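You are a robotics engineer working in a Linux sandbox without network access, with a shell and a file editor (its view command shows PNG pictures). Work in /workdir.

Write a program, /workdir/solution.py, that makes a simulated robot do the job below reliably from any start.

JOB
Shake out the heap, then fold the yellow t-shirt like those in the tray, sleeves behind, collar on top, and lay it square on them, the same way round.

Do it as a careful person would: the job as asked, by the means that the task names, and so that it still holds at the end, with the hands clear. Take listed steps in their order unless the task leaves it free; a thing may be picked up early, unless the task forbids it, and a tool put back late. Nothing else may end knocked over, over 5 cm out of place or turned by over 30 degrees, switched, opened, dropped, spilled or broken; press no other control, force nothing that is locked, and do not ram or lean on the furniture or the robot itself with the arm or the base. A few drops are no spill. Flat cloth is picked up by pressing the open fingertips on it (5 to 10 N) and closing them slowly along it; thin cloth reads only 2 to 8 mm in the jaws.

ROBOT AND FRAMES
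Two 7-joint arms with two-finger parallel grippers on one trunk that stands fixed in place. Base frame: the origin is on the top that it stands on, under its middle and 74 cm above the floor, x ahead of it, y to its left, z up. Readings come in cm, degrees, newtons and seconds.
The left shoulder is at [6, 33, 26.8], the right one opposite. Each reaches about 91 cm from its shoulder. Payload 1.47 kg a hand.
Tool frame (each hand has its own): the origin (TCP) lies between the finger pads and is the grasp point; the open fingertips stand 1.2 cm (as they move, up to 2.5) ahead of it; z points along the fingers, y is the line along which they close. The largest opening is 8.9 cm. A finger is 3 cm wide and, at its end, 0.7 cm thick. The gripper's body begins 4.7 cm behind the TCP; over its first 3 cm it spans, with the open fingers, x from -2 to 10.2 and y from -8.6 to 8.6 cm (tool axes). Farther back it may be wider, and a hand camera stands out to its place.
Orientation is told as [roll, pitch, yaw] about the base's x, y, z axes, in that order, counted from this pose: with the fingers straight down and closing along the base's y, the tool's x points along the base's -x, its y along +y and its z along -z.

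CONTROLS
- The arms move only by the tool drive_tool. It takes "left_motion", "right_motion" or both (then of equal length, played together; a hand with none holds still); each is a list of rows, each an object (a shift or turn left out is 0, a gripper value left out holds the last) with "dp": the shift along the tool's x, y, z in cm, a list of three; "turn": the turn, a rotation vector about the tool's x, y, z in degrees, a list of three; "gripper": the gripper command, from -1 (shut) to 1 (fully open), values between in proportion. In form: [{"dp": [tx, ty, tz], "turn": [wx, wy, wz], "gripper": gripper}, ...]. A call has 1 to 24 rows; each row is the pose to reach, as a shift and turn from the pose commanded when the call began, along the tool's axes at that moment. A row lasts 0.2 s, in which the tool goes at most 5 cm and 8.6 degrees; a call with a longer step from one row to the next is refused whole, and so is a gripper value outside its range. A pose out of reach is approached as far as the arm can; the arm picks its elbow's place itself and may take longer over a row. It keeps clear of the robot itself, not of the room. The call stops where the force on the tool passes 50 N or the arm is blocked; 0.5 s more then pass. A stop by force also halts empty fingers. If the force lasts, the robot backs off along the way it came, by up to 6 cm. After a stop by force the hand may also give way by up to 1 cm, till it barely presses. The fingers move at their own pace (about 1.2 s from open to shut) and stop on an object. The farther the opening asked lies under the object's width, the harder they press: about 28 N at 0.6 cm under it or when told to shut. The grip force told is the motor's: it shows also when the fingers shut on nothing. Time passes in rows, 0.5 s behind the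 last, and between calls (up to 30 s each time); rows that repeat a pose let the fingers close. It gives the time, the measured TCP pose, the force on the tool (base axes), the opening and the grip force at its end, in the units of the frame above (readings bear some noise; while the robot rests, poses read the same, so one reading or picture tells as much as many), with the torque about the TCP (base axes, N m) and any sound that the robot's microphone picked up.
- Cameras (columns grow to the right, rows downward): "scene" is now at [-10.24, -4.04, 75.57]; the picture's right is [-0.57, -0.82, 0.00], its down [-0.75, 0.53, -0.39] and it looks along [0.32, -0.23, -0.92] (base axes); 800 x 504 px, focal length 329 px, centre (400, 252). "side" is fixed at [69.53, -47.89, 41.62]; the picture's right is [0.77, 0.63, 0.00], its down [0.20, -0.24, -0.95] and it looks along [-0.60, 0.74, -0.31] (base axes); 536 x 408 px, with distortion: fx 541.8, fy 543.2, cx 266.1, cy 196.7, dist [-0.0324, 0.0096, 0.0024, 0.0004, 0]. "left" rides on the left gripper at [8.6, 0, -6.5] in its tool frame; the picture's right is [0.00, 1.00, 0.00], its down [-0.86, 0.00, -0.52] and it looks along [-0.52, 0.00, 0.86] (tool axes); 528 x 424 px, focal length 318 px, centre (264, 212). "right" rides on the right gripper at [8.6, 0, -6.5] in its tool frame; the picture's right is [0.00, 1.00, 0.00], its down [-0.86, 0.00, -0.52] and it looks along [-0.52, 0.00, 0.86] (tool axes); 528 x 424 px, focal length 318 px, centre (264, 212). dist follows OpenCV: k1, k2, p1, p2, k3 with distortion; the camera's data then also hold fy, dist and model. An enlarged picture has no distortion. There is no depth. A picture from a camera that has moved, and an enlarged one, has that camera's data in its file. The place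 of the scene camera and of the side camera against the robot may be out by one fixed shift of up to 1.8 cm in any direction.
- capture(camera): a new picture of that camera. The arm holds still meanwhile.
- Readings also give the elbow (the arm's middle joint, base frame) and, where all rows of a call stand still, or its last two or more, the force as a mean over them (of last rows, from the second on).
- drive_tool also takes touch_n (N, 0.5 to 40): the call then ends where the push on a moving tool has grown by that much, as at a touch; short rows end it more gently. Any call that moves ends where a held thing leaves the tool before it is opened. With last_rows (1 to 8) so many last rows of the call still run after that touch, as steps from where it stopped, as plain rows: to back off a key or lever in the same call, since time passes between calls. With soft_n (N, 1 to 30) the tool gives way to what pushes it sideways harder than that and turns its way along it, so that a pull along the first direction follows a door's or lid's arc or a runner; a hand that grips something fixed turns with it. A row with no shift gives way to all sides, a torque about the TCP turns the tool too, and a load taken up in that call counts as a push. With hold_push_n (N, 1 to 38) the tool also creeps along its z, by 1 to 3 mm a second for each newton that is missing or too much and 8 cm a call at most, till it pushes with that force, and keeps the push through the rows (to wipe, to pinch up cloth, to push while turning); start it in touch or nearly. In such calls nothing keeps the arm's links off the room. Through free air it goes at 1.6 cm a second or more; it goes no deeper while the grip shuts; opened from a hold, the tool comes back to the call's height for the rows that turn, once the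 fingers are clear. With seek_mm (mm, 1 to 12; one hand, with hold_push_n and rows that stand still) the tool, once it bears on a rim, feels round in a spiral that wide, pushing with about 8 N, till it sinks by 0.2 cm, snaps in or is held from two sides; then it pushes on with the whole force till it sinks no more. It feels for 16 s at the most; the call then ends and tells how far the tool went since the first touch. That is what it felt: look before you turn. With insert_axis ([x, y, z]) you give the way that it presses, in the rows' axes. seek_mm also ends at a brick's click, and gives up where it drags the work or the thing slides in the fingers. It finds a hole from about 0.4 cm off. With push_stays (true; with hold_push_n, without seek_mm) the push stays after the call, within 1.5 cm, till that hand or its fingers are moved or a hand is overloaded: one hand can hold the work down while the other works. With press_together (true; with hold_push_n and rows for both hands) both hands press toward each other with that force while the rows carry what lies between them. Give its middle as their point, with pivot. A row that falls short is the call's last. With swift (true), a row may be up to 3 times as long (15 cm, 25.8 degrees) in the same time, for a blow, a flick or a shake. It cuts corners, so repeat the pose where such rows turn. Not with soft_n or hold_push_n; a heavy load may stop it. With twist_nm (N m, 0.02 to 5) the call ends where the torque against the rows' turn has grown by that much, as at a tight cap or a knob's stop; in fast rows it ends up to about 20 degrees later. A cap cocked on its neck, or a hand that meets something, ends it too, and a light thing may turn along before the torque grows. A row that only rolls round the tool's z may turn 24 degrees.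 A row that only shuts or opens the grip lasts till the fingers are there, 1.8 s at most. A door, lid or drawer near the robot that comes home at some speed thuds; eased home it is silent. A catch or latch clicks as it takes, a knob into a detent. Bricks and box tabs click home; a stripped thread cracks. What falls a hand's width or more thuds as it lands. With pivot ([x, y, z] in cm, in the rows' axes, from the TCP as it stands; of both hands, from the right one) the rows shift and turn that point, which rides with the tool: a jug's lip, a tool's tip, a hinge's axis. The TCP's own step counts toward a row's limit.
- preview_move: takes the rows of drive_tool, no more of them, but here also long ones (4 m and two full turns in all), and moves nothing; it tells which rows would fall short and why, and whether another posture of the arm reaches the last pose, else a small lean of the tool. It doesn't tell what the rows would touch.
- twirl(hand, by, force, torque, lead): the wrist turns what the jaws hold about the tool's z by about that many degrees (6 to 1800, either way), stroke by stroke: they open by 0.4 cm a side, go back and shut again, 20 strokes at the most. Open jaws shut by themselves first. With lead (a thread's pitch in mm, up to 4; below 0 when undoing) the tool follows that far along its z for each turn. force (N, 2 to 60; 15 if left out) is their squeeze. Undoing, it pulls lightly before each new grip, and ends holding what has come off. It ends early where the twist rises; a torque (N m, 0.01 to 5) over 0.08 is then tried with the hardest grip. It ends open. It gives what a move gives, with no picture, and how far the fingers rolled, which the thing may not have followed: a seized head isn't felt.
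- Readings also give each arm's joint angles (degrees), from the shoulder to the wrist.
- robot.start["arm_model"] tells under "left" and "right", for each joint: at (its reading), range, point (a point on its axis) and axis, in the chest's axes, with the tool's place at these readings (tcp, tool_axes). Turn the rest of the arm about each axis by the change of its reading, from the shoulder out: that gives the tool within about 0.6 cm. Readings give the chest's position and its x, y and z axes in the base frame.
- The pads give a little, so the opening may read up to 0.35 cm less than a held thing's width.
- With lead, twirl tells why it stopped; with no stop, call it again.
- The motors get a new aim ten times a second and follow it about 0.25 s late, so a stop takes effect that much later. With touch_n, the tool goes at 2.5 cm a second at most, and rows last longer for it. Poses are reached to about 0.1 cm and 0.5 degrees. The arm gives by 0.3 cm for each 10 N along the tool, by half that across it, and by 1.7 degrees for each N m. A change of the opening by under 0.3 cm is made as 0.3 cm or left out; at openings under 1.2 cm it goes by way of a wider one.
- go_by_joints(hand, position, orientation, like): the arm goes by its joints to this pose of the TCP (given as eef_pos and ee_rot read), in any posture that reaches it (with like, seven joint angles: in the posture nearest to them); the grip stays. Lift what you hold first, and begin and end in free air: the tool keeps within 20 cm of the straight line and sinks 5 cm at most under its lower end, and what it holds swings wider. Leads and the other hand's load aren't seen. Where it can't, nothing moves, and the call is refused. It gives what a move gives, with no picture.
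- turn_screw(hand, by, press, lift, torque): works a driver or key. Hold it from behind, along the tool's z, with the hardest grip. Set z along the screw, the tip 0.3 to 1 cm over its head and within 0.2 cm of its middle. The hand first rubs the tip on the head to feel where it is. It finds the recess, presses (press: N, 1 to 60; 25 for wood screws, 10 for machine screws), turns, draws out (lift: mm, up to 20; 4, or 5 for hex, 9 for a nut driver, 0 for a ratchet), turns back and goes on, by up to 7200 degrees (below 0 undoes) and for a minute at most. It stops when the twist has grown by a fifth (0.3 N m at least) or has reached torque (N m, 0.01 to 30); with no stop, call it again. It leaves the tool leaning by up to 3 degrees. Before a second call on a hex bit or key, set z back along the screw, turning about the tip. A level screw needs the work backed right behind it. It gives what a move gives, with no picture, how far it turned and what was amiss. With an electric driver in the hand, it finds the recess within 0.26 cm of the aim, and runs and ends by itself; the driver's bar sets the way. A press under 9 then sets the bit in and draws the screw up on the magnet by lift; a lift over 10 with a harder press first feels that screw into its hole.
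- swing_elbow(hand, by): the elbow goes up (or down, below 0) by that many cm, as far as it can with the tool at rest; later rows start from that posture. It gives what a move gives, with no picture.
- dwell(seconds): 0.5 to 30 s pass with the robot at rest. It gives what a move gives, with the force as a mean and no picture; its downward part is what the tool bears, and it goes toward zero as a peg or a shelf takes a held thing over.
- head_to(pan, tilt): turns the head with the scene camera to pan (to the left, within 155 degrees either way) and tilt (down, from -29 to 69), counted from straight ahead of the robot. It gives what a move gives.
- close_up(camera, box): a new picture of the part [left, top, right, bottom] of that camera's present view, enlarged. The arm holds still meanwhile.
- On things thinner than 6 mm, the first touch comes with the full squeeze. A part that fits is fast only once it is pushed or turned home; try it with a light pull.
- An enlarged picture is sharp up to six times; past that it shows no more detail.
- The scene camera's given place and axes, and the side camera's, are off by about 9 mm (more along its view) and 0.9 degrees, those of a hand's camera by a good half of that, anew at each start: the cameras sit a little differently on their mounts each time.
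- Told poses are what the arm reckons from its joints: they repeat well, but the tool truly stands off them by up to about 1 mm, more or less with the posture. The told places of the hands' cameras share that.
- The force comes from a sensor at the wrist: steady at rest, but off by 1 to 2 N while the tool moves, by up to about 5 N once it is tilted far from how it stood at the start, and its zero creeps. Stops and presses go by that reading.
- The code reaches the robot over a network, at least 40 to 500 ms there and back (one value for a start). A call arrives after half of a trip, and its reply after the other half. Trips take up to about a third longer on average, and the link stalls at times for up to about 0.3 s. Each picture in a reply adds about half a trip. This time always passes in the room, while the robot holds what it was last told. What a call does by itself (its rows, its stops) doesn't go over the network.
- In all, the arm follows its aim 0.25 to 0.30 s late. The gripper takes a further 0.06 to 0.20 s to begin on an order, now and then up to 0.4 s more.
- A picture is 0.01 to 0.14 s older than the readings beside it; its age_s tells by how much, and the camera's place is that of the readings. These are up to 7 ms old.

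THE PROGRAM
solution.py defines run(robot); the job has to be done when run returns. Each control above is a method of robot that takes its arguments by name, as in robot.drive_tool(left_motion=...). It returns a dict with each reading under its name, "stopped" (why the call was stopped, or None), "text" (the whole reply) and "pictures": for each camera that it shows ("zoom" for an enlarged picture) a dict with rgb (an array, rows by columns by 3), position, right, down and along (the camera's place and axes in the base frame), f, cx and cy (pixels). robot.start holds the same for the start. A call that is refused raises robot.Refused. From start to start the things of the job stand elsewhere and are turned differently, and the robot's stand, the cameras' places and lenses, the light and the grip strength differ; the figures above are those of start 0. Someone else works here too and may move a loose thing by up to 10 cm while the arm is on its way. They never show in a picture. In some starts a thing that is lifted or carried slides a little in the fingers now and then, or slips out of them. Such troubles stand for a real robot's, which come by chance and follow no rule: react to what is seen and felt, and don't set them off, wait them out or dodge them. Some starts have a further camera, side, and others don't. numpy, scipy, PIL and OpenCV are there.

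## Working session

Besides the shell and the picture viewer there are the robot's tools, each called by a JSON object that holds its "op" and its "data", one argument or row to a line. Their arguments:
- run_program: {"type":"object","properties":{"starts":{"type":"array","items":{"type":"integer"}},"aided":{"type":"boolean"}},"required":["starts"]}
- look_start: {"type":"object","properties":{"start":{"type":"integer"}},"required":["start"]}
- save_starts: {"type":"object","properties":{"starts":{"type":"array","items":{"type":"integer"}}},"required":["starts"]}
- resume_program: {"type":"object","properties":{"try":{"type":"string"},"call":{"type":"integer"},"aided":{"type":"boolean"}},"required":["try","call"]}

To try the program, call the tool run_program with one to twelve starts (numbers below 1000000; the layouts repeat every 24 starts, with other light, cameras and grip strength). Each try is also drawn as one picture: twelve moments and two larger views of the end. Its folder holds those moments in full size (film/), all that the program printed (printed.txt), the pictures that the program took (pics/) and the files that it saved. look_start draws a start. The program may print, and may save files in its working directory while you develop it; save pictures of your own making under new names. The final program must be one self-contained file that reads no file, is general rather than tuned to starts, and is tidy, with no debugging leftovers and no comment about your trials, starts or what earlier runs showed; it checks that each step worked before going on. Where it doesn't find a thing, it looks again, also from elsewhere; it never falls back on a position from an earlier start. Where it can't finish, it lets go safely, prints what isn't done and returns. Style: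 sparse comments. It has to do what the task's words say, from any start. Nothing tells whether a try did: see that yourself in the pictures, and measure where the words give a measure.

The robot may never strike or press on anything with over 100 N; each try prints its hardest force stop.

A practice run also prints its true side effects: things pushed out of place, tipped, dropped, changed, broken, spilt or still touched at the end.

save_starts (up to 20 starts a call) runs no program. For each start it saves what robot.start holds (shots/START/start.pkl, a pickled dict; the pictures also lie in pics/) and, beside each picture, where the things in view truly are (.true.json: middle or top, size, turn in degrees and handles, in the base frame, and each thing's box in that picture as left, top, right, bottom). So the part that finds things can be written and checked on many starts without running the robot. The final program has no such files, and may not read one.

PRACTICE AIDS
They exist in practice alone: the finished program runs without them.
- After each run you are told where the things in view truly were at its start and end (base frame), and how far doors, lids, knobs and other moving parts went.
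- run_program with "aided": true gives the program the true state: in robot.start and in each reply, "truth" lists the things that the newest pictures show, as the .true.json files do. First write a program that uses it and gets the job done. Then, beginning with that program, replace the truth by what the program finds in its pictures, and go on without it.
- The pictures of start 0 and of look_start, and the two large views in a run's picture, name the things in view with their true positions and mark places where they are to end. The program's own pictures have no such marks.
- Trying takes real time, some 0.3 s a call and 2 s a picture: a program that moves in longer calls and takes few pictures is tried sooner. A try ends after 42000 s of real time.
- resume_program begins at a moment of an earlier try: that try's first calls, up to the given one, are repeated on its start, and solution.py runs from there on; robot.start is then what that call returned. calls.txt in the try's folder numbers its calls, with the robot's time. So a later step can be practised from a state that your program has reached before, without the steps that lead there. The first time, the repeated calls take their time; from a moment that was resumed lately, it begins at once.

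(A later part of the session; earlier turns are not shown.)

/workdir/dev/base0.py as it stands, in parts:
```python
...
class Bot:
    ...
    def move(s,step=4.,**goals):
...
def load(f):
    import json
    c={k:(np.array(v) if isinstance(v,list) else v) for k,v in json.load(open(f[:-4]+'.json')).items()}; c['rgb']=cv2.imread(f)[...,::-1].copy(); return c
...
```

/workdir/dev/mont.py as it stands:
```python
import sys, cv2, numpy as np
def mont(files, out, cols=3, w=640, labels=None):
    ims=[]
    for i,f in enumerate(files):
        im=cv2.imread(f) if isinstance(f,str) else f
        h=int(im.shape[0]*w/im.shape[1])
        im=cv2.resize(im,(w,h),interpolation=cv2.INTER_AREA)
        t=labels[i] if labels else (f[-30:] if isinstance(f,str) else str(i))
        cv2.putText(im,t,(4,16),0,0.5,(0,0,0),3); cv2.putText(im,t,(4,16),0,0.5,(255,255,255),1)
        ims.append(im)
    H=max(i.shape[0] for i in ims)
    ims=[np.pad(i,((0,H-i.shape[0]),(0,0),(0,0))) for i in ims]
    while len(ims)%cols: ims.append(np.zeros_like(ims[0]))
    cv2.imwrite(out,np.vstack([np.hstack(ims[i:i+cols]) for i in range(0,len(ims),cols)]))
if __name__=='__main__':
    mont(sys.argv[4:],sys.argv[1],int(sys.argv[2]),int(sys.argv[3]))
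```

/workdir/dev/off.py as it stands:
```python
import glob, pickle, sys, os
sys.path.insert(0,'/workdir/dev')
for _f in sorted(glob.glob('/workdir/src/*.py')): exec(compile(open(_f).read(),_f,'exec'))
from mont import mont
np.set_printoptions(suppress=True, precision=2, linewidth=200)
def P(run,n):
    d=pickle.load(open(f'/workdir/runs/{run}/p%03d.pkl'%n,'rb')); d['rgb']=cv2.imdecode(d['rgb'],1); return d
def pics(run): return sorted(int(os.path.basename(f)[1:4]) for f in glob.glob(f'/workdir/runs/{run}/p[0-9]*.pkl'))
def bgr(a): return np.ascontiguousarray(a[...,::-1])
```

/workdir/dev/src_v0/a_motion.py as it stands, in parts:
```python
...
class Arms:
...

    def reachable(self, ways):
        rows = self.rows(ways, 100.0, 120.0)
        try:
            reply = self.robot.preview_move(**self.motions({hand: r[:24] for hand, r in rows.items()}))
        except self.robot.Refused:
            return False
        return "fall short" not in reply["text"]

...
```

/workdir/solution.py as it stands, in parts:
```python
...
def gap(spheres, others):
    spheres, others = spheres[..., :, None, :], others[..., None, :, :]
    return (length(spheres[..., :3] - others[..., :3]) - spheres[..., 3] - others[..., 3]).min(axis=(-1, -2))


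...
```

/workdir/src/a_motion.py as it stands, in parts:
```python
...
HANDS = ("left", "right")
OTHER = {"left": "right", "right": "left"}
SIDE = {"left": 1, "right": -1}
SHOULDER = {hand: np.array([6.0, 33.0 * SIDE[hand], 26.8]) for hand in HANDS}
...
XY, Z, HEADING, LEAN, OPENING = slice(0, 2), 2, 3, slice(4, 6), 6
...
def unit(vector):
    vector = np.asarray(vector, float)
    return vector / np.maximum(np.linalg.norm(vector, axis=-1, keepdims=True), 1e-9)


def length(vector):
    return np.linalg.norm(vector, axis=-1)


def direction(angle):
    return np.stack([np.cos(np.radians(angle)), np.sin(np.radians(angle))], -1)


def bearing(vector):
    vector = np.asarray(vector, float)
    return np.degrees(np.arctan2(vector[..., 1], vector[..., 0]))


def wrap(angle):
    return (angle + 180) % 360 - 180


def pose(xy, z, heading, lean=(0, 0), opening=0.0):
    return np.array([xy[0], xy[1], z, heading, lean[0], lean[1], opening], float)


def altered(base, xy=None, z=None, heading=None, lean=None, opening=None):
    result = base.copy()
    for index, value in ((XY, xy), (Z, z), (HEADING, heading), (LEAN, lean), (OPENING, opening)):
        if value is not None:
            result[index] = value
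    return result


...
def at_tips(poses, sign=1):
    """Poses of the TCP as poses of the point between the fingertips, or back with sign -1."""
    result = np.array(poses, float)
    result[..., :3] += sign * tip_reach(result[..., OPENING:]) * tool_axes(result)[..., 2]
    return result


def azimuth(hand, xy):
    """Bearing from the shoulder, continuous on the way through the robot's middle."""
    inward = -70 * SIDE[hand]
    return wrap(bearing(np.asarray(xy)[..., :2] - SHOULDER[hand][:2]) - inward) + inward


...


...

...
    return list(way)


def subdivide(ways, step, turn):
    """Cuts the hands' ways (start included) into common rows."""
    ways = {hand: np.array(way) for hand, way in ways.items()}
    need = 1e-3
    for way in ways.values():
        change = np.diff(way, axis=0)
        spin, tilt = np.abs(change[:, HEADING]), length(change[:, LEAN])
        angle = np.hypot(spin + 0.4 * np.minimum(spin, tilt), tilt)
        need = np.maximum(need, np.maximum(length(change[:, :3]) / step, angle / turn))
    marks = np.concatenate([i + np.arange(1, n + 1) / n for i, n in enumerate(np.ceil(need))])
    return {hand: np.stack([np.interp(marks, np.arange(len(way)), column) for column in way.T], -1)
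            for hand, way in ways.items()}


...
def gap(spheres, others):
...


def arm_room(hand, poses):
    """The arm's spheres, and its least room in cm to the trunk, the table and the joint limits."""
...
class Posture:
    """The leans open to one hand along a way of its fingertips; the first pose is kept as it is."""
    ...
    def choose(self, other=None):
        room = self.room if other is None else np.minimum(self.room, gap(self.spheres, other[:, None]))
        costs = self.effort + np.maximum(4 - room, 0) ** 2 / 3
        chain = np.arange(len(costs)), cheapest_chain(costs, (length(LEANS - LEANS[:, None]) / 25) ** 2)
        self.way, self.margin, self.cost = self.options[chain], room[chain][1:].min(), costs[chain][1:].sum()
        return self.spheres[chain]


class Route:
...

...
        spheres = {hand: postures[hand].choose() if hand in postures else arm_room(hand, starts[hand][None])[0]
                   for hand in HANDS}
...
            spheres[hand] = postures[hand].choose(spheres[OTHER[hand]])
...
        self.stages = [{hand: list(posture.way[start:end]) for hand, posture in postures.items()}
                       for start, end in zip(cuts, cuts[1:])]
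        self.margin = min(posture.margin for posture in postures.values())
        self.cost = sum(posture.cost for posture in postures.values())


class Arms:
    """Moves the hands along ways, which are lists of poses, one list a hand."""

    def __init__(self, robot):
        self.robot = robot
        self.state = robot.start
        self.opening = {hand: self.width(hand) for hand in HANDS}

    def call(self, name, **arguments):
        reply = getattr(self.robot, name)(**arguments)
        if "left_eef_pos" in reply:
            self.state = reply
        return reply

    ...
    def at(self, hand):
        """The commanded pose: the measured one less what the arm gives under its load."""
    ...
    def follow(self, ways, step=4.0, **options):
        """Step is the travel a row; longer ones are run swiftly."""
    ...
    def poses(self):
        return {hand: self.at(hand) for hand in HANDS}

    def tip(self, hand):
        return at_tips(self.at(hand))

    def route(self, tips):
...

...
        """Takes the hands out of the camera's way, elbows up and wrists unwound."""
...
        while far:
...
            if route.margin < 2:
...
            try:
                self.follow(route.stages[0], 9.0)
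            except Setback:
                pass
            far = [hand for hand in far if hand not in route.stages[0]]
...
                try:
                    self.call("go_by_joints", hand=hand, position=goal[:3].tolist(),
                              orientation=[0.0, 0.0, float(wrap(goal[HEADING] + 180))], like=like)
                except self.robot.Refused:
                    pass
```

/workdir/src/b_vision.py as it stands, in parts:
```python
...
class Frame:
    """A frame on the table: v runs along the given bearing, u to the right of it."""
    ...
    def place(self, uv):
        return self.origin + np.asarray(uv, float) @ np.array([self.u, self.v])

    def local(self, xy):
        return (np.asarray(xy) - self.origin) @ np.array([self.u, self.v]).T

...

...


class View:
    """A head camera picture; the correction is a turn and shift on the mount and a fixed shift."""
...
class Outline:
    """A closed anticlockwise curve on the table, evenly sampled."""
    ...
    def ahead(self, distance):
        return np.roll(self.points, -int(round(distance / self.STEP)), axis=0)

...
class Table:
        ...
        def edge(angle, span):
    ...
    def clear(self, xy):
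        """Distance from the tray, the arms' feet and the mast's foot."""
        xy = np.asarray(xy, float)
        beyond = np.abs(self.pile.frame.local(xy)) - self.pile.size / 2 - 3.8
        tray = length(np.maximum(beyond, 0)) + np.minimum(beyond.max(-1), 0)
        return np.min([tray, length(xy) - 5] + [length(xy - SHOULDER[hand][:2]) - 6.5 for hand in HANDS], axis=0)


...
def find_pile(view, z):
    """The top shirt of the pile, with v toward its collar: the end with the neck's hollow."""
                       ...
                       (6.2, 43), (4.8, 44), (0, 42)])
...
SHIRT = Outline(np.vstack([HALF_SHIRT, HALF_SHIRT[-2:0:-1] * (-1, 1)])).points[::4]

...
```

View /workdir/view/a.jpg

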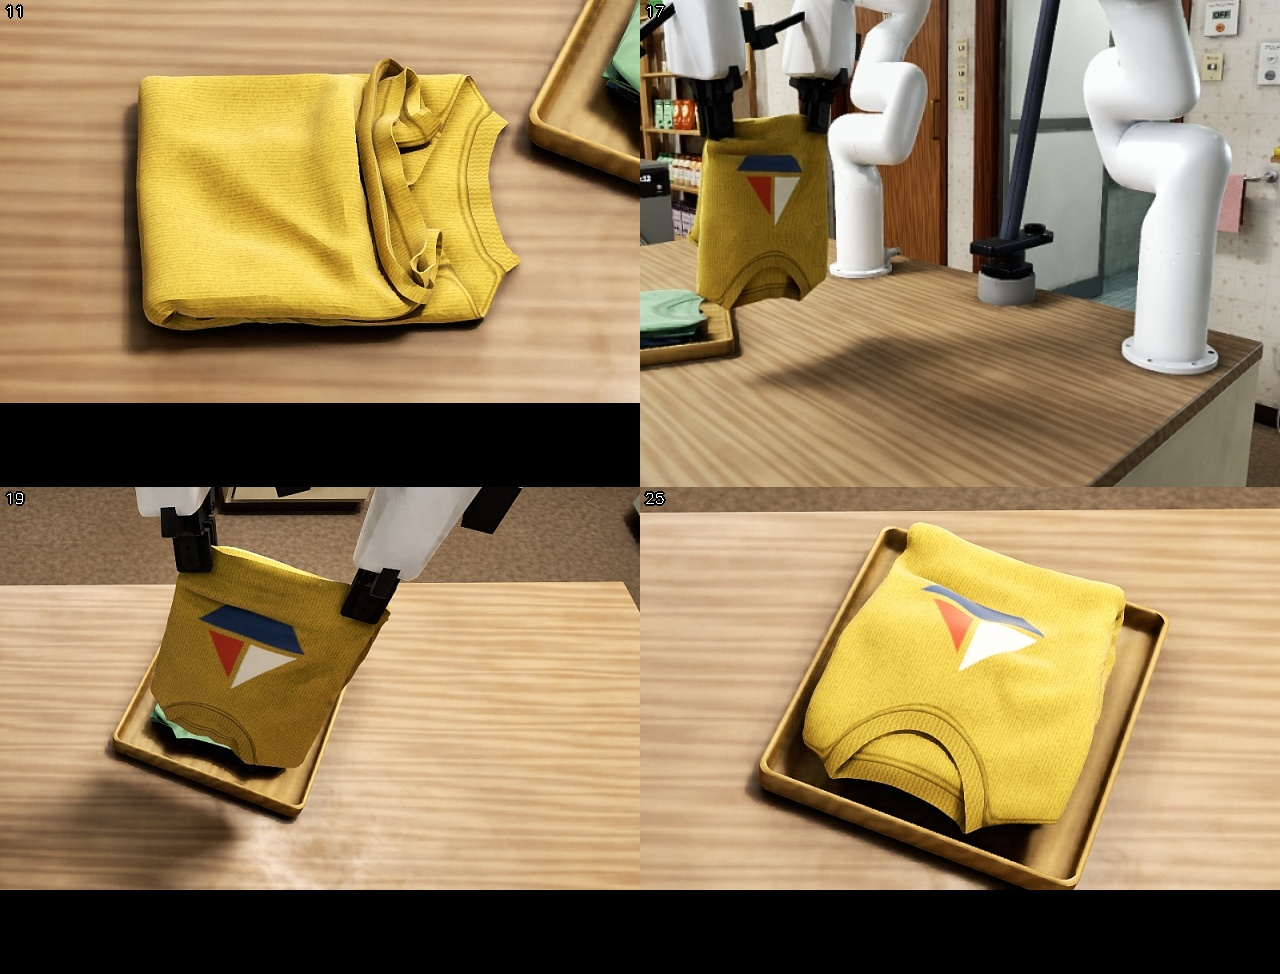

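```bash
cd /workdir
python3 - <<'E'
s=open('src/a_motion.py').read()
a=s.index("def rest_pose("); b=s.index("def subdivide(")
s=s[:a]+'''def rest_pose(hand, behind=False):
    x, y, z = (-20, 27, 34) if behind else (30, 50, 24)
    return pose((x, y * SIDE[hand]), z, azimuth(hand, (x, y * SIDE[hand])), opening=3.0)


def swing(hand, start, goal, count=6):
    """Way points from start to goal round the arm's own column, tucked in where they pass the mast."""
    def polar(at):
        return np.r_[azimuth(hand, at), length(at[XY] - SHOULDER[hand][:2]), at[2:]]

    knots, marks = [polar(start), polar(goal)], [0, 1]
    behind = [abs(knot[0]) > 105 for knot in knots]
    if behind[0] != behind[1]:
        turns = [knot[HEADING] - knot[0] for knot in knots]
        for share, angle in zip((1 / 3, 2 / 3), (135, 75) if behind[0] else (75, 135)):
            angle *= -SIDE[hand]
            knots.insert(-1, pose((angle, 19.5), max(start[Z], goal[Z]), angle + np.interp(share, (0, 1), turns),
                                  opening=goal[OPENING]))
        marks = np.linspace(0, 1, 4)
    way = np.stack([np.interp(np.linspace(0, 1, count + 1)[1:], marks, column) for column in np.transpose(knots)], -1)
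    way[:, XY] = SHOULDER[hand][:2] + way[:, 1:2] * direction(way[:, 0])
    return list(way)


'''+s[b:]
a=s.index("class Route:"); b=s.index("class Arms")
s=s[:a]+'''class Route:
    """Ways for the hands' postures, cut into stages, with the tools leant so that the arms keep clear."""

    def __init__(self, starts, postures, counts):
        spheres = {hand: postures[hand].choose() if hand in postures else arm_room(hand, starts[hand][None])[0]
                   for hand in HANDS}
        for hand in [*postures, *postures][:2 * len(postures) - 1]:
            spheres[hand] = postures[hand].choose(spheres[OTHER[hand]])
        cuts = np.cumsum([1, *counts])
        self.stages = [{hand: list(posture.way[start:end]) for hand, posture in postures.items()}
                       for start, end in zip(cuts, cuts[1:])]
        self.margin = min(posture.margin for posture in postures.values())
        self.cost = sum(posture.cost for posture in postures.values())


'''+s[b:]
a=s.index("    def park(")
s=s[:a]+'''    def route(self, tips):
        postures = {hand: Posture(hand, [self.tip(hand), *way]) for hand, way in tips.items()}
        return Route(self.poses(), postures, [len(next(iter(tips.values())))])

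    def park(self, behind, hands=HANDS):
        """Takes the hands out of the camera's way, elbows up and wrists unwound."""
        goals = {hand: rest_pose(hand, behind) for hand in hands}
        far = [hand for hand in hands if length(self.at(hand)[:4] - goals[hand][:4]) > 3]
        while far:
            ways = {hand: swing(hand, self.tip(hand), at_tips(goals[hand])) for hand in far}
            route = self.route(ways)
            if route.margin < 2:
                route = max([route] + [self.route({hand: ways[hand]}) for hand in far], key=lambda r: r.margin)
            try:
                self.follow(route.stages[0], 9.0)
            except Setback:
                pass
            far = [hand for hand in far if hand not in route.stages[0]]
        for hand, goal in goals.items():
            angles = self.state[hand + "_joint angles"]
            if max(abs(angles[2]), abs(angles[4])) > 25 or length(self.at(hand)[:4] - goal[:4]) > 10:
                like = [-SIDE[hand] * float(goal[HEADING]), -35.0, 0.0, 140.0, 0.0, 75.0, 0.0]
                try:
                    self.call("go_by_joints", hand=hand, position=goal[:3].tolist(),
                              orientation=[0.0, 0.0, float(wrap(goal[HEADING] + 180))], like=like)
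                except self.robot.Refused:
                    pass


'''
a=s.index("    def reachable("); b=s.index("    def route(")
s=s[:a]+s[b:]
s=s.replace('''    spheres, others = spheres[..., :, None, :], others[..., None, :, :]
    return (length(spheres[..., :3] - others[..., :3]) - spheres[..., 3] - others[..., 3]).min(axis=(-1, -2))
''','''    spheres, others = spheres[..., :, None, :].astype(np.float32), others[..., None, :, :].astype(np.float32)
    apart = np.sqrt(sum((spheres[..., axis] - others[..., axis]) ** 2 for axis in range(3)))
    return (apart - spheres[..., 3] - others[..., 3]).min(axis=(-1, -2))
''')
open('src/a_motion.py','w').write(s)
E
cat > src/c_moves.py <<'E'
class Grip:
    """A pinch at the cloth's edge: one finger stays on the cloth, the other sweeps the edge in."""

    def __init__(self, edge, normal, depth=2.3, lean=4.0, z=0.7):
        self.normal, self.lean, self.z = unit(normal), lean, z
        self.point = np.asarray(edge) - depth * self.normal
        self.opening = depth + 2.2

    def headings(self, hand):
        middle = azimuth(hand, self.point)
        turns = wrap(bearing(self.normal) + np.array([90, -90]) - middle)
        return middle + turns[np.abs(turns) < 160]

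    def descent(self, heading):
        xy = self.point + self.normal * self.opening / 2
        return [pose(xy, self.z + height, heading, self.lean * self.normal, self.opening) for height in (9, 2, 0.7, 0)]


class Move:
    """Grips, and stages of fingertip poses to follow from them, whose headings count from the grips'."""

    def __init__(self, grips, *stages):
        self.grips, self.stages = grips, stages

    def strain(self):
        """A quick guess at how awkward the move is."""
        total = 0.0
        for hand, grip in self.grips.items():
            points = np.array([grip.point] + [stage[hand][-1][XY] for stage in self.stages])
            radius, angle = length(points - SHOULDER[hand][:2]), np.abs(azimuth(hand, points))
            shadow = np.minimum(22 - np.abs(angle - 108), radius - 24)
            total += np.max(np.maximum([22 - radius, (radius - 68) / 2, (angle - 172) / 4, shadow / 3], 0) ** 2)
        return total

    def route(self, starts=None):
        """Without starts the way to the grips is left out, for a quick look ahead."""
        def posture(hand, heading):
            descent = self.grips[hand].descent(heading)
            onward = [altered(tip, heading=tip[HEADING] + heading) for stage in self.stages for tip in stage[hand]]
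            if starts is None:
                return Posture(hand, descent[::3] + onward[::-2][::-1])
            start = at_tips(starts[hand])
            return Posture(hand, [start] + swing(hand, start, descent[0]) + descent[1:] + onward)

        counts = [9] + [len(next(iter(stage.values()))) for stage in self.stages]
        choices = [[posture(hand, heading) for heading in grip.headings(hand)] for hand, grip in self.grips.items()]
        idle = starts or {hand: rest_pose(hand) for hand in HANDS}
        return min((Route(idle, dict(zip(self.grips, postures)), counts) for postures in itertools.product(*choices)),
                   key=lambda route: route.cost)


def easiest(moves, starts=None):
    """The best of the moves, and its route."""
    limit = min(move.strain() for move in moves) + 40
    return min(((move, move.route(starts)) for move in moves if move.strain() < limit), key=lambda pair: pair[1].cost)


def shared(grips):
    """Both ways to share two grips between the hands."""
    return [dict(zip(HANDS, order)) for order in (grips, grips[::-1])]


def between(left, right):
    """The frame midway between the hands, with u toward the right one."""
    return Frame((left + right) / 2, wrap(bearing(right - left) + 90))


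def fold_arc(start, end, height):
    """The way of an edge that is folded over from start to end."""
    shares = np.linspace(0, 1, 9)[1:]
    rise = 0.37 * length(end - start) * np.abs(np.sin(np.pi * shares)) ** 0.9 * (1 - 0.3 * shares)
    return [pose(start + share * (end - start), 0.7 + share * (height - 0.7) + z, 0) for share, z in zip(shares, rise)]


# Distance from the end and height, as shares of the hanging length, that lay cloth down without a ruck.
LAYING = np.array([(1, 1.02), (0.78, 0.82), (0.52, 0.55), (0.28, 0.28), (0.1, 0.09), (0, 0)])
SHAKING = np.array([(8, -3), (8, -3), (-4, 1), (-4, 1)] * 2 + [(0, 0)] * 2)


class Hanger:
    """Two hands that hold cloth which hangs down from them by drop."""

    def __init__(self, points, width, drop):
        self.points, self.width, self.drop = points, width, drop
        self.frame = between(points["left"], points["right"])
        self.height = drop + 8

    def ways(self, stations):
        """Each station is a frame, a distance along its v and a height."""
        return {hand: [pose(frame.place((-SIDE[hand] * self.width / 2, along)), z, frame.angle - self.frame.angle)
                       for frame, along, z in stations] for hand in HANDS}

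    def lift(self, goal):
        """Up from the table to the goal, the hands drawing apart or together on the way."""
        spread = length(self.points["left"] - self.points["right"])
        tips = {hand: [] for hand in HANDS}
        for far, high in ((0.08, 0.2), (0.25, 0.5), (0.5, 0.8), (0.75, 0.95), (1, 1)):
            frame = self.frame.toward(goal, far)
            for hand in HANDS:
                xy = frame.place((-SIDE[hand] * (spread + far * (self.width - spread)) / 2, 0))
                tips[hand].append(pose(xy, high * self.height, frame.angle - self.frame.angle))
        return tips

    def peel(self, trail):
        """Up and over the cloth, which trails along the frame's v or against it."""
        return self.ways([(self.frame, trail * along * self.drop, high * self.height)
                          for along, high in ((0.05, 0.14), (0.3, 0.38), (0.68, 0.68), (0.8, 1))])

    def travel(self, start, goal):
        return self.ways([(start.toward(goal, share), 0, self.height) for share in (0.25, 0.5, 0.75, 1)])

    def shake(self, frame):
        return self.ways([(frame, along, self.height + up) for along, up in SHAKING])

    def lay(self, goal, trail, z=1.0):
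        return self.ways([(goal, trail * along, z + up) for along, up in LAYING * self.drop])


def hem_grips(shirt):
    return [Grip(shirt.place((side * HEM_GRIP, 0)), -shirt.v) for side in (-1, 1)]


def side_folds(shirt, side, crease, hem=(BODY, 0.0), cuff=CUFF):
    """Hem corner and cuff draw the side taut and fold it onto the back."""
    def stages(grip, height):
        u, v = shirt.local(grip.point)
        return fold_arc(grip.point, shirt.place((2 * side * (crease + FOLD_SLACK) - u, v)), height)

    outward = side * shirt.u
    grips = [Grip(shirt.place((side * hem[0], hem[1] + 3)), outward), Grip(shirt.place((side * cuff[0], cuff[1])), outward)]
    return [Move(hands, {hand: stages(grip, 1.9 if grip is grips[0] else 2.6) for hand, grip in hands.items()})
            for hands in shared(grips)]


def half_folds(shirt, crease):
    grips = [Grip(shirt.place((side * (crease - 2.5), 0)), -shirt.v, 2.6, 8) for side in (-1, 1)]
    return [Move(hands, {hand: fold_arc(grip.point, grip.point + HALF_FOLD * shirt.v, 3) for hand, grip in hands.items()})
            for hands in shared(grips)]


def stackings(edge, width, pile):
    """The packet, face down with its fold at the frame edge, is taken there and laid over onto the pile."""
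    moves = []
    for hands in shared([Grip(edge.place((side * (width / 2 - 2.3), 0)), -edge.v, 4, 8, 0.9) for side in (-1, 1)]):
        hanger = Hanger({hand: grip.point for hand, grip in hands.items()}, width - 4.4, 21)
        trail = np.sign(hanger.frame.v @ edge.v)
        goal = Frame(pile.frame.place((0, 3 - pile.size[1] / 2)), wrap(pile.frame.angle + 90 + 90 * trail))
        moves.append(Move(hands, hanger.peel(trail),
                          hanger.travel(hanger.frame.moved(0.8 * trail * hanger.drop), goal.moved(-trail * hanger.drop)),
                          hanger.lay(goal, -trail, pile.top + 1.8)))
    return moves


E
python3 - <<'E'
s=open('/workdir/src/b_vision.py').read()
s=s.replace('''        return (np.asarray(xy) - self.origin) @ np.array([self.u, self.v]).T
''','''        return (np.asarray(xy) - self.origin) @ np.array([self.u, self.v]).T

    def moved(self, along, across=0.0):
        return Frame(self.place((across, along)), self.angle)

    def toward(self, other, share):
        return Frame(self.origin + share * (other.origin - self.origin), self.angle + share * (other.angle - self.angle))
''')
s=s.replace("SHIRT = Outline(","BODY, CUFF, HEM_GRIP, FOLD_SLACK, HALF_FOLD = 15.7, (22.5, 32.0), 13.5, 0.55, 35.5\nSHIRT = Outline(")
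open('/workdir/src/b_vision.py','w').write(s)
E
cat > dev/lay.py <<'E'
import json
class Obj: pass
def layout(n):
    t=json.load(open(sorted(glob.glob(f'/workdir/shots/{n}/pics/*scene*.true.json'))[0]))
    t=t if isinstance(t,list) else t.get('things',t)
    g=[x for x in t if 'green' in x['name']][0]; p=Obj(); p.frame=Frame(g['centre'][:2],g['yaw']+90); p.size=np.array([18.9,22.9]); p.top=4.7
    return p
E
cat > /tmp/t.py <<'E'
exec(open('/workdir/dev/off.py').read()); exec(open('/workdir/dev/lay.py').read())
for n in range(24):
    p=layout(n); s=pickle.load(open(f'/workdir/shots/{n}/start.pkl','rb')); q=find_pile(View(s['pictures']['scene'],np.zeros(9)),4.4)
    print(n,p.frame.origin,p.frame.angle,q and round(wrap(q.frame.angle)), 'side' in s['pictures'])
E
python3 /tmp/t.py
```

```text
Traceback (most recent call last):
  File "/tmp/t.py", line 3, in <module>
    p=layout(n); s=pickle.load(open(f'/workdir/shots/{n}/start.pkl','rb')); q=find_pile(View(s['pictures']['scene'],np.zeros(9)),4.4)
  File "<string>", line 6, in layout
IndexError: list index out of range
```

```bash
cd /workdir && ls && ls dev src runs && wc -l src/*.py dev/*.py
```

```text
dev
pics
runs
shots
solution.py
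src
start0
view
dev:
base0.py
build.sh
e1.py
e2.py
e3.py
e4.py
e5.py
e6.py
e7.py
e8.py
hook.py
ids.py
lay.py
log.sh
mont.py
off.py
prim.py
show.py
src_v0
t1.py

runs:
002_start1
004_start3
005_start3
007_start1
007_start2
007_start33
007_start4
007_start5
007_start9
008_start0
008_start1
008_start10
008_start17
008_start18
008_start19
008_start2
008_start20
008_start22
008_start3
008_start5
008_start7
009_start9
010_start9
011_start9
012_start9
013_start9
014_start9
015_start9
016_start9
017_start9
018_start9
019_start9
020_start9

src:
a_motion.py
b_vision.py
c_moves.py
  334 src/a_motion.py
  306 src/b_vision.py
  153 src/c_moves.py
  121 dev/base0.py
   21 dev/e1.py
   14 dev/e2.py
   16 dev/e3.py
    7 dev/e4.py
   22 dev/e5.py
   16 dev/e6.py
   17 dev/e7.py
   21 dev/e8.py
   31 dev/hook.py
    7 dev/ids.py
    7 dev/lay.py
   16 dev/mont.py
    9 dev/off.py
    7 dev/prim.py
    6 dev/show.py
   18 dev/t1.py
 1149 total
```

```bash
cd /workdir && cat src/a_motion.py
```

```text
"""Shake out a heaped t-shirt, fold it and stack it on the pile in the tray.

Units are cm, degrees and newtons, in the robot's base frame.
"""
import itertools

import cv2
import numpy as np
from scipy import ndimage
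from scipy.optimize import least_squares, minimize
from scipy.spatial import cKDTree
from scipy.spatial.transform import Rotation

HANDS = ("left", "right")
OTHER = {"left": "right", "right": "left"}
SIDE = {"left": 1, "right": -1}
SHOULDER = {hand: np.array([6.0, 33.0 * SIDE[hand], 26.8]) for hand in HANDS}
UPPER_ARM, FOREARM, WRIST_OFFSET, HAND_LENGTH = 29.8, 35.1, 7.6, 24.7
FULL_OPENING = 8.9
TOOL_DOWN = np.diag([-1.0, 1.0, -1.0])

# A pose is [x, y, z, heading of the tool's x, lean of the wrist to x and to y, opening].
XY, Z, HEADING, LEAN, OPENING = slice(0, 2), 2, 3, slice(4, 6), 6


class Setback(Exception):
    """A step did not work; the job can go on from a fresh look."""


class GiveUp(Exception):
    """The job cannot be finished."""


def unit(vector):
    vector = np.asarray(vector, float)
    return vector / np.maximum(np.linalg.norm(vector, axis=-1, keepdims=True), 1e-9)


def length(vector):
    return np.linalg.norm(vector, axis=-1)


def direction(angle):
    return np.stack([np.cos(np.radians(angle)), np.sin(np.radians(angle))], -1)


def bearing(vector):
    vector = np.asarray(vector, float)
    return np.degrees(np.arctan2(vector[..., 1], vector[..., 0]))


def wrap(angle):
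    return (angle + 180) % 360 - 180


def pose(xy, z, heading, lean=(0, 0), opening=0.0):
    return np.array([xy[0], xy[1], z, heading, lean[0], lean[1], opening], float)


def altered(base, xy=None, z=None, heading=None, lean=None, opening=None):
    result = base.copy()
    for index, value in ((XY, xy), (Z, z), (HEADING, heading), (LEAN, lean), (OPENING, opening)):
        if value is not None:
            result[index] = value
    return result


def tool_axes(poses):
    zero = np.zeros_like(poses[..., 0])
    tilt = Rotation.from_rotvec(np.stack([-poses[..., 5], poses[..., 4], zero], -1), degrees=True)
    spin = Rotation.from_rotvec(np.stack([zero, zero, poses[..., HEADING] + 180], -1), degrees=True)
    return (tilt * spin).as_matrix() @ TOOL_DOWN


def tip_reach(opening):
    """How far the fingertips stand ahead of the TCP."""
    return 5.5 * np.sqrt(1 - (opening / 11 - 0.164) ** 2) - 3.0


def at_tips(poses, sign=1):
    """Poses of the TCP as poses of the point between the fingertips, or back with sign -1."""
    result = np.array(poses, float)
    result[..., :3] += sign * tip_reach(result[..., OPENING:]) * tool_axes(result)[..., 2]
    return result


def azimuth(hand, xy):
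    """Bearing from the shoulder, continuous on the way through the robot's middle."""
    inward = -70 * SIDE[hand]
    return wrap(bearing(np.asarray(xy)[..., :2] - SHOULDER[hand][:2]) - inward) + inward


def rest_pose(hand, behind=False):
    x, y, z = (-20, 27, 34) if behind else (30, 50, 24)
    return pose((x, y * SIDE[hand]), z, azimuth(hand, (x, y * SIDE[hand])), opening=3.0)


def swing(hand, start, goal, count=6):
    """Way points from start to goal round the arm's own column, tucked in where they pass the mast."""
    def polar(at):
        return np.r_[azimuth(hand, at), length(at[XY] - SHOULDER[hand][:2]), at[2:]]

    knots, marks = [polar(start), polar(goal)], [0, 1]
    behind = [abs(knot[0]) > 105 for knot in knots]
    if behind[0] != behind[1]:
        turns = [knot[HEADING] - knot[0] for knot in knots]
        for share, angle in zip((1 / 3, 2 / 3), (135, 75) if behind[0] else (75, 135)):
            angle *= -SIDE[hand]
            knots.insert(-1, pose((angle, 19.5), max(start[Z], goal[Z]), angle + np.interp(share, (0, 1), turns),
                                  opening=goal[OPENING]))
        marks = np.linspace(0, 1, 4)
    way = np.stack([np.interp(np.linspace(0, 1, count + 1)[1:], marks, column) for column in np.transpose(knots)], -1)
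    way[:, XY] = SHOULDER[hand][:2] + way[:, 1:2] * direction(way[:, 0])
    return list(way)


def subdivide(ways, step, turn):
    """Cuts the hands' ways (start included) into common rows."""
    ways = {hand: np.array(way) for hand, way in ways.items()}
    need = 1e-3
    for way in ways.values():
        change = np.diff(way, axis=0)
        spin, tilt = np.abs(change[:, HEADING]), length(change[:, LEAN])
        angle = np.hypot(spin + 0.4 * np.minimum(spin, tilt), tilt)
        need = np.maximum(need, np.maximum(length(change[:, :3]) / step, angle / turn))
    marks = np.concatenate([i + np.arange(1, n + 1) / n for i, n in enumerate(np.ceil(need))])
    return {hand: np.stack([np.interp(marks, np.arange(len(way)), column) for column in way.T], -1)
            for hand, way in ways.items()}


def arm_spheres(hand, poses):
    """A rough sphere model of the arm with its elbow up, and its margin to the joint limits."""
    axes = tool_axes(poses)
    tool_x, tool_y, tool_z = axes[..., 0], axes[..., 1], axes[..., 2]
    tcp, shoulder = poses[:, :3], SHOULDER[hand]
    top = tcp - HAND_LENGTH * tool_z
    outward = unit((top - shoulder) * (1, 1, 0))
    across = np.cross((0, 0, 1), outward)
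    offset = unit(np.cross(across, tool_z))
    for _ in range(2):
        wrist = top + WRIST_OFFSET * offset
        span = length(wrist - shoulder)[:, None]
        line = unit(wrist - shoulder)
        foot = np.clip((span ** 2 + UPPER_ARM ** 2 - FOREARM ** 2) / (2 * span), -29, 29)
        up = unit(np.cross(line, across))
        elbow = shoulder + foot * line + np.sqrt(UPPER_ARM ** 2 - foot ** 2) * up
        forearm = unit(elbow - wrist)
        forearm = unit(forearm + 0.23 * np.cross(across, forearm))
        offset = unit(forearm - tool_z * np.sum(forearm * tool_z, -1, keepdims=True) + 0.1 * offset)
    roll = np.degrees(np.arccos(np.clip(-np.sum(offset * tool_x, -1), -1, 1)))
    roll = np.maximum(roll, np.abs(poses[:, HEADING] - azimuth(hand, top)) - 30)
    bend = np.degrees(np.arccos(np.clip(-np.sum(forearm * tool_z, -1), -1, 1)))
    downward = np.degrees(np.arcsin(np.clip(np.sum(np.cross(forearm, across) * tool_z, -1), -1, 1)))
    limits = np.min([span[:, 0] - 12.5, 64.5 - span[:, 0], (172 - roll) / 6, (bend - 10) / 3,
                     downward / 3 + 1, (183 - np.abs(azimuth(hand, top))) / 3], axis=0)
    body = tcp - 8 * tool_z
    spheres = [(tcp, 2.5), (body + 4 * tool_y, 3.5), (body - 4 * tool_y, 3.5),
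               (body + 8.5 * tool_x, 2.5), (tcp - 16 * tool_z, 4.5), (top, 5), (wrist, 5.5)]
    spheres += [(wrist + share * (elbow - wrist), 5.5) for share in (0.25, 0.5, 0.75, 1)]
    spheres += [((elbow + shoulder) / 2, 7)]
    return np.stack([np.c_[centre, np.full(len(poses), radius)] for centre, radius in spheres], 1), limits


MAST = np.array([(0, 0, 2, 4.8), (3, 0, 8, 3), (-7, 0, 6, 4), (-13, 0, 76, 8)]
                + [(-0.18 * z + 1.5, 0, z, 2) for z in range(12, 70, 5)])
COLUMNS = {hand: np.array([(*SHOULDER[hand][:2], z, r) for z, r in ((2, 6.5), (10, 6), (18, 6), (27, 9))])
           for hand in HANDS}
LEANS = np.vstack([(0, 0)] + [size * direction(np.arange(count) * 360 / count)
                              for size, count in ((9, 8), (18, 12), (28, 12), (42, 12), (60, 12))])


def gap(spheres, others):
    spheres, others = spheres[..., :, None, :].astype(np.float32), others[..., None, :, :].astype(np.float32)
    apart = np.sqrt(sum((spheres[..., axis] - others[..., axis]) ** 2 for axis in range(3)))
    return (apart - spheres[..., 3] - others[..., 3]).min(axis=(-1, -2))


def arm_room(hand, poses):
    """The arm's spheres, and its least room in cm to the trunk, the table and the joint limits."""
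    spheres, limits = arm_spheres(hand, poses.reshape(-1, 7))
    height = (spheres[:, 1:, 2] - spheres[:, 1:, 3]).min(1)
    room = np.min([limits, 2 * height - 3, gap(spheres, np.vstack([MAST, COLUMNS[OTHER[hand]]])),
                   gap(spheres[:, :6], COLUMNS[hand])], axis=0)
    return spheres.reshape(poses.shape[:-1] + (-1, 4)), room.reshape(poses.shape[:-1])


def cheapest_chain(costs, changes):
    total, trail = costs[0], []
    for cost in costs[1:]:
        trail.append((total + changes).argmin(1))
        total = (total + changes).min(1) + cost
    chain = [total.argmin()]
    for before in trail[::-1]:
        chain.append(before[chain[-1]])
    return chain[::-1]


class Posture:
    """The leans open to one hand along a way of its fingertips; the first pose is kept as it is."""

    def __init__(self, hand, tips):
        options = np.repeat(np.array(tips)[:, None], len(LEANS), 1)
        pinching = (options[..., Z] < 4) & (options[..., OPENING] > 3.5)
        closing = direction(options[..., HEADING] + 90)
        rocking = np.sum(closing * LEANS, -1)
        options[..., LEAN] += LEANS - (pinching * np.clip(rocking, -7, 7))[..., None] * closing
        self.options = at_tips(options.reshape(-1, 7), -1).reshape(options.shape)
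        self.spheres, self.room = arm_room(hand, self.options)
        self.effort = length(LEANS) / 60 + pinching * ((rocking / 13) ** 4 + (length(LEANS) / 30) ** 4)
        self.effort[0, 1:] = 1e6

    def choose(self, other=None):
        room = self.room if other is None else np.minimum(self.room, gap(self.spheres, other[:, None]))
        costs = self.effort + np.maximum(4 - room, 0) ** 2 / 3
        chain = np.arange(len(costs)), cheapest_chain(costs, (length(LEANS - LEANS[:, None]) / 25) ** 2)
        self.way, self.margin, self.cost = self.options[chain], room[chain][1:].min(), costs[chain][1:].sum()
        return self.spheres[chain]


class Route:
    """Ways for the hands' postures, cut into stages, with the tools leant so that the arms keep clear."""

    def __init__(self, starts, postures, counts):
        spheres = {hand: postures[hand].choose() if hand in postures else arm_room(hand, starts[hand][None])[0]
                   for hand in HANDS}
        for hand in [*postures, *postures][:2 * len(postures) - 1]:
            spheres[hand] = postures[hand].choose(spheres[OTHER[hand]])
        cuts = np.cumsum([1, *counts])
        self.stages = [{hand: list(posture.way[start:end]) for hand, posture in postures.items()}
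                       for start, end in zip(cuts, cuts[1:])]
        self.margin = min(posture.margin for posture in postures.values())
        self.cost = sum(posture.cost for posture in postures.values())


class Arms:
    """Moves the hands along ways, which are lists of poses, one list a hand."""

    def __init__(self, robot):
        self.robot = robot
        self.state = robot.start
        self.opening = {hand: self.width(hand) for hand in HANDS}

    def call(self, name, **arguments):
        reply = getattr(self.robot, name)(**arguments)
        if "left_eef_pos" in reply:
            self.state = reply
        return reply

    def width(self, hand):
        return self.state[hand + "_width"]

    def force(self, hand):
        return np.array(self.state[hand + "_ft_force"], float)

    def at(self, hand):
        """The commanded pose: the measured one less what the arm gives under its load."""
        turn = Rotation.from_euler("xyz", self.state[hand + "_ee_rot"], degrees=True)
        axes = turn.as_matrix() @ TOOL_DOWN
        position = np.array(self.state[hand + "_eef_pos"]) - 0.025 * self.force(hand)
        lean = unit(-axes[:2, 2]) * np.degrees(np.arccos(np.clip(-axes[2, 2], -1, 1)))
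        heading = bearing(Rotation.from_rotvec([lean[1], -lean[0], 0], degrees=True).apply(axes[:, 0]))
        near = azimuth(hand, position) + SIDE[hand] * self.state[hand + "_joint angles"][6]
        return pose(position, position[2], near + wrap(heading - near), lean, self.opening[hand])

    def motions(self, rows):
        result = {}
        for hand, poses in rows.items():
            start = self.at(hand)
            frame = tool_axes(start)
            shifts = (poses[:, :3] - start[:3]) @ frame
            turns = Rotation.from_matrix(frame.T @ tool_axes(poses)).as_rotvec(degrees=True)
            grips = np.clip(2 * poses[:, OPENING] / FULL_OPENING - 1, -1, 1)
            result[hand + "_motion"] = [{"dp": dp.tolist(), "turn": turn.tolist(), "gripper": float(grip)}
                                        for dp, turn, grip in zip(shifts, turns, grips)]
        return result

    def rows(self, ways, step, turn):
        return subdivide({hand: [self.at(hand), *way] for hand, way in ways.items()}, step, turn)

    def follow(self, ways, step=4.0, **options):
        """Step is the travel a row; longer ones are run swiftly."""
        if step > 4.2:
            options["swift"] = True
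        rows = self.rows(ways, step, min(2.2 * step, 22) if step > 4.2 else 7.0)
        count = len(next(iter(rows.values())))
        for part in np.array_split(np.arange(count), -(-count // 24)):
            chunk = {hand: poses[part] for hand, poses in rows.items()}
            try:
                reply = self.call("drive_tool", **self.motions(chunk), **options)
            except self.robot.Refused as refusal:
                raise Setback(f"a move was refused: {refusal}")
            for hand, poses in chunk.items():
                self.opening[hand] = poses[-1, OPENING]
            if reply["stopped"]:
                if "touch_n" in options:
                    return reply
                raise Setback(reply["stopped"])
        return reply

    def poses(self):
        return {hand: self.at(hand) for hand in HANDS}

    def tip(self, hand):
        return at_tips(self.at(hand))

    def route(self, tips):
        postures = {hand: Posture(hand, [self.tip(hand), *way]) for hand, way in tips.items()}
        return Route(self.poses(), postures, [len(next(iter(tips.values())))])

    def park(self, behind, hands=HANDS):
        """Takes the hands out of the camera's way, elbows up and wrists unwound."""
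        goals = {hand: rest_pose(hand, behind) for hand in hands}
        far = [hand for hand in hands if length(self.at(hand)[:4] - goals[hand][:4]) > 3]
        while far:
            ways = {hand: swing(hand, self.tip(hand), at_tips(goals[hand])) for hand in far}
            route = self.route(ways)
            if route.margin < 2:
                route = max([route] + [self.route({hand: ways[hand]}) for hand in far], key=lambda r: r.margin)
            try:
                self.follow(route.stages[0], 9.0)
            except Setback:
                pass
            far = [hand for hand in far if hand not in route.stages[0]]
        for hand, goal in goals.items():
            angles = self.state[hand + "_joint angles"]
            if max(abs(angles[2]), abs(angles[4])) > 25 or length(self.at(hand)[:4] - goal[:4]) > 10:
                like = [-SIDE[hand] * float(goal[HEADING]), -35.0, 0.0, 140.0, 0.0, 75.0, 0.0]
                try:
                    self.call("go_by_joints", hand=hand, position=goal[:3].tolist(),
                              orientation=[0.0, 0.0, float(wrap(goal[HEADING] + 180))], like=like)
                except self.robot.Refused:
                    pass
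```

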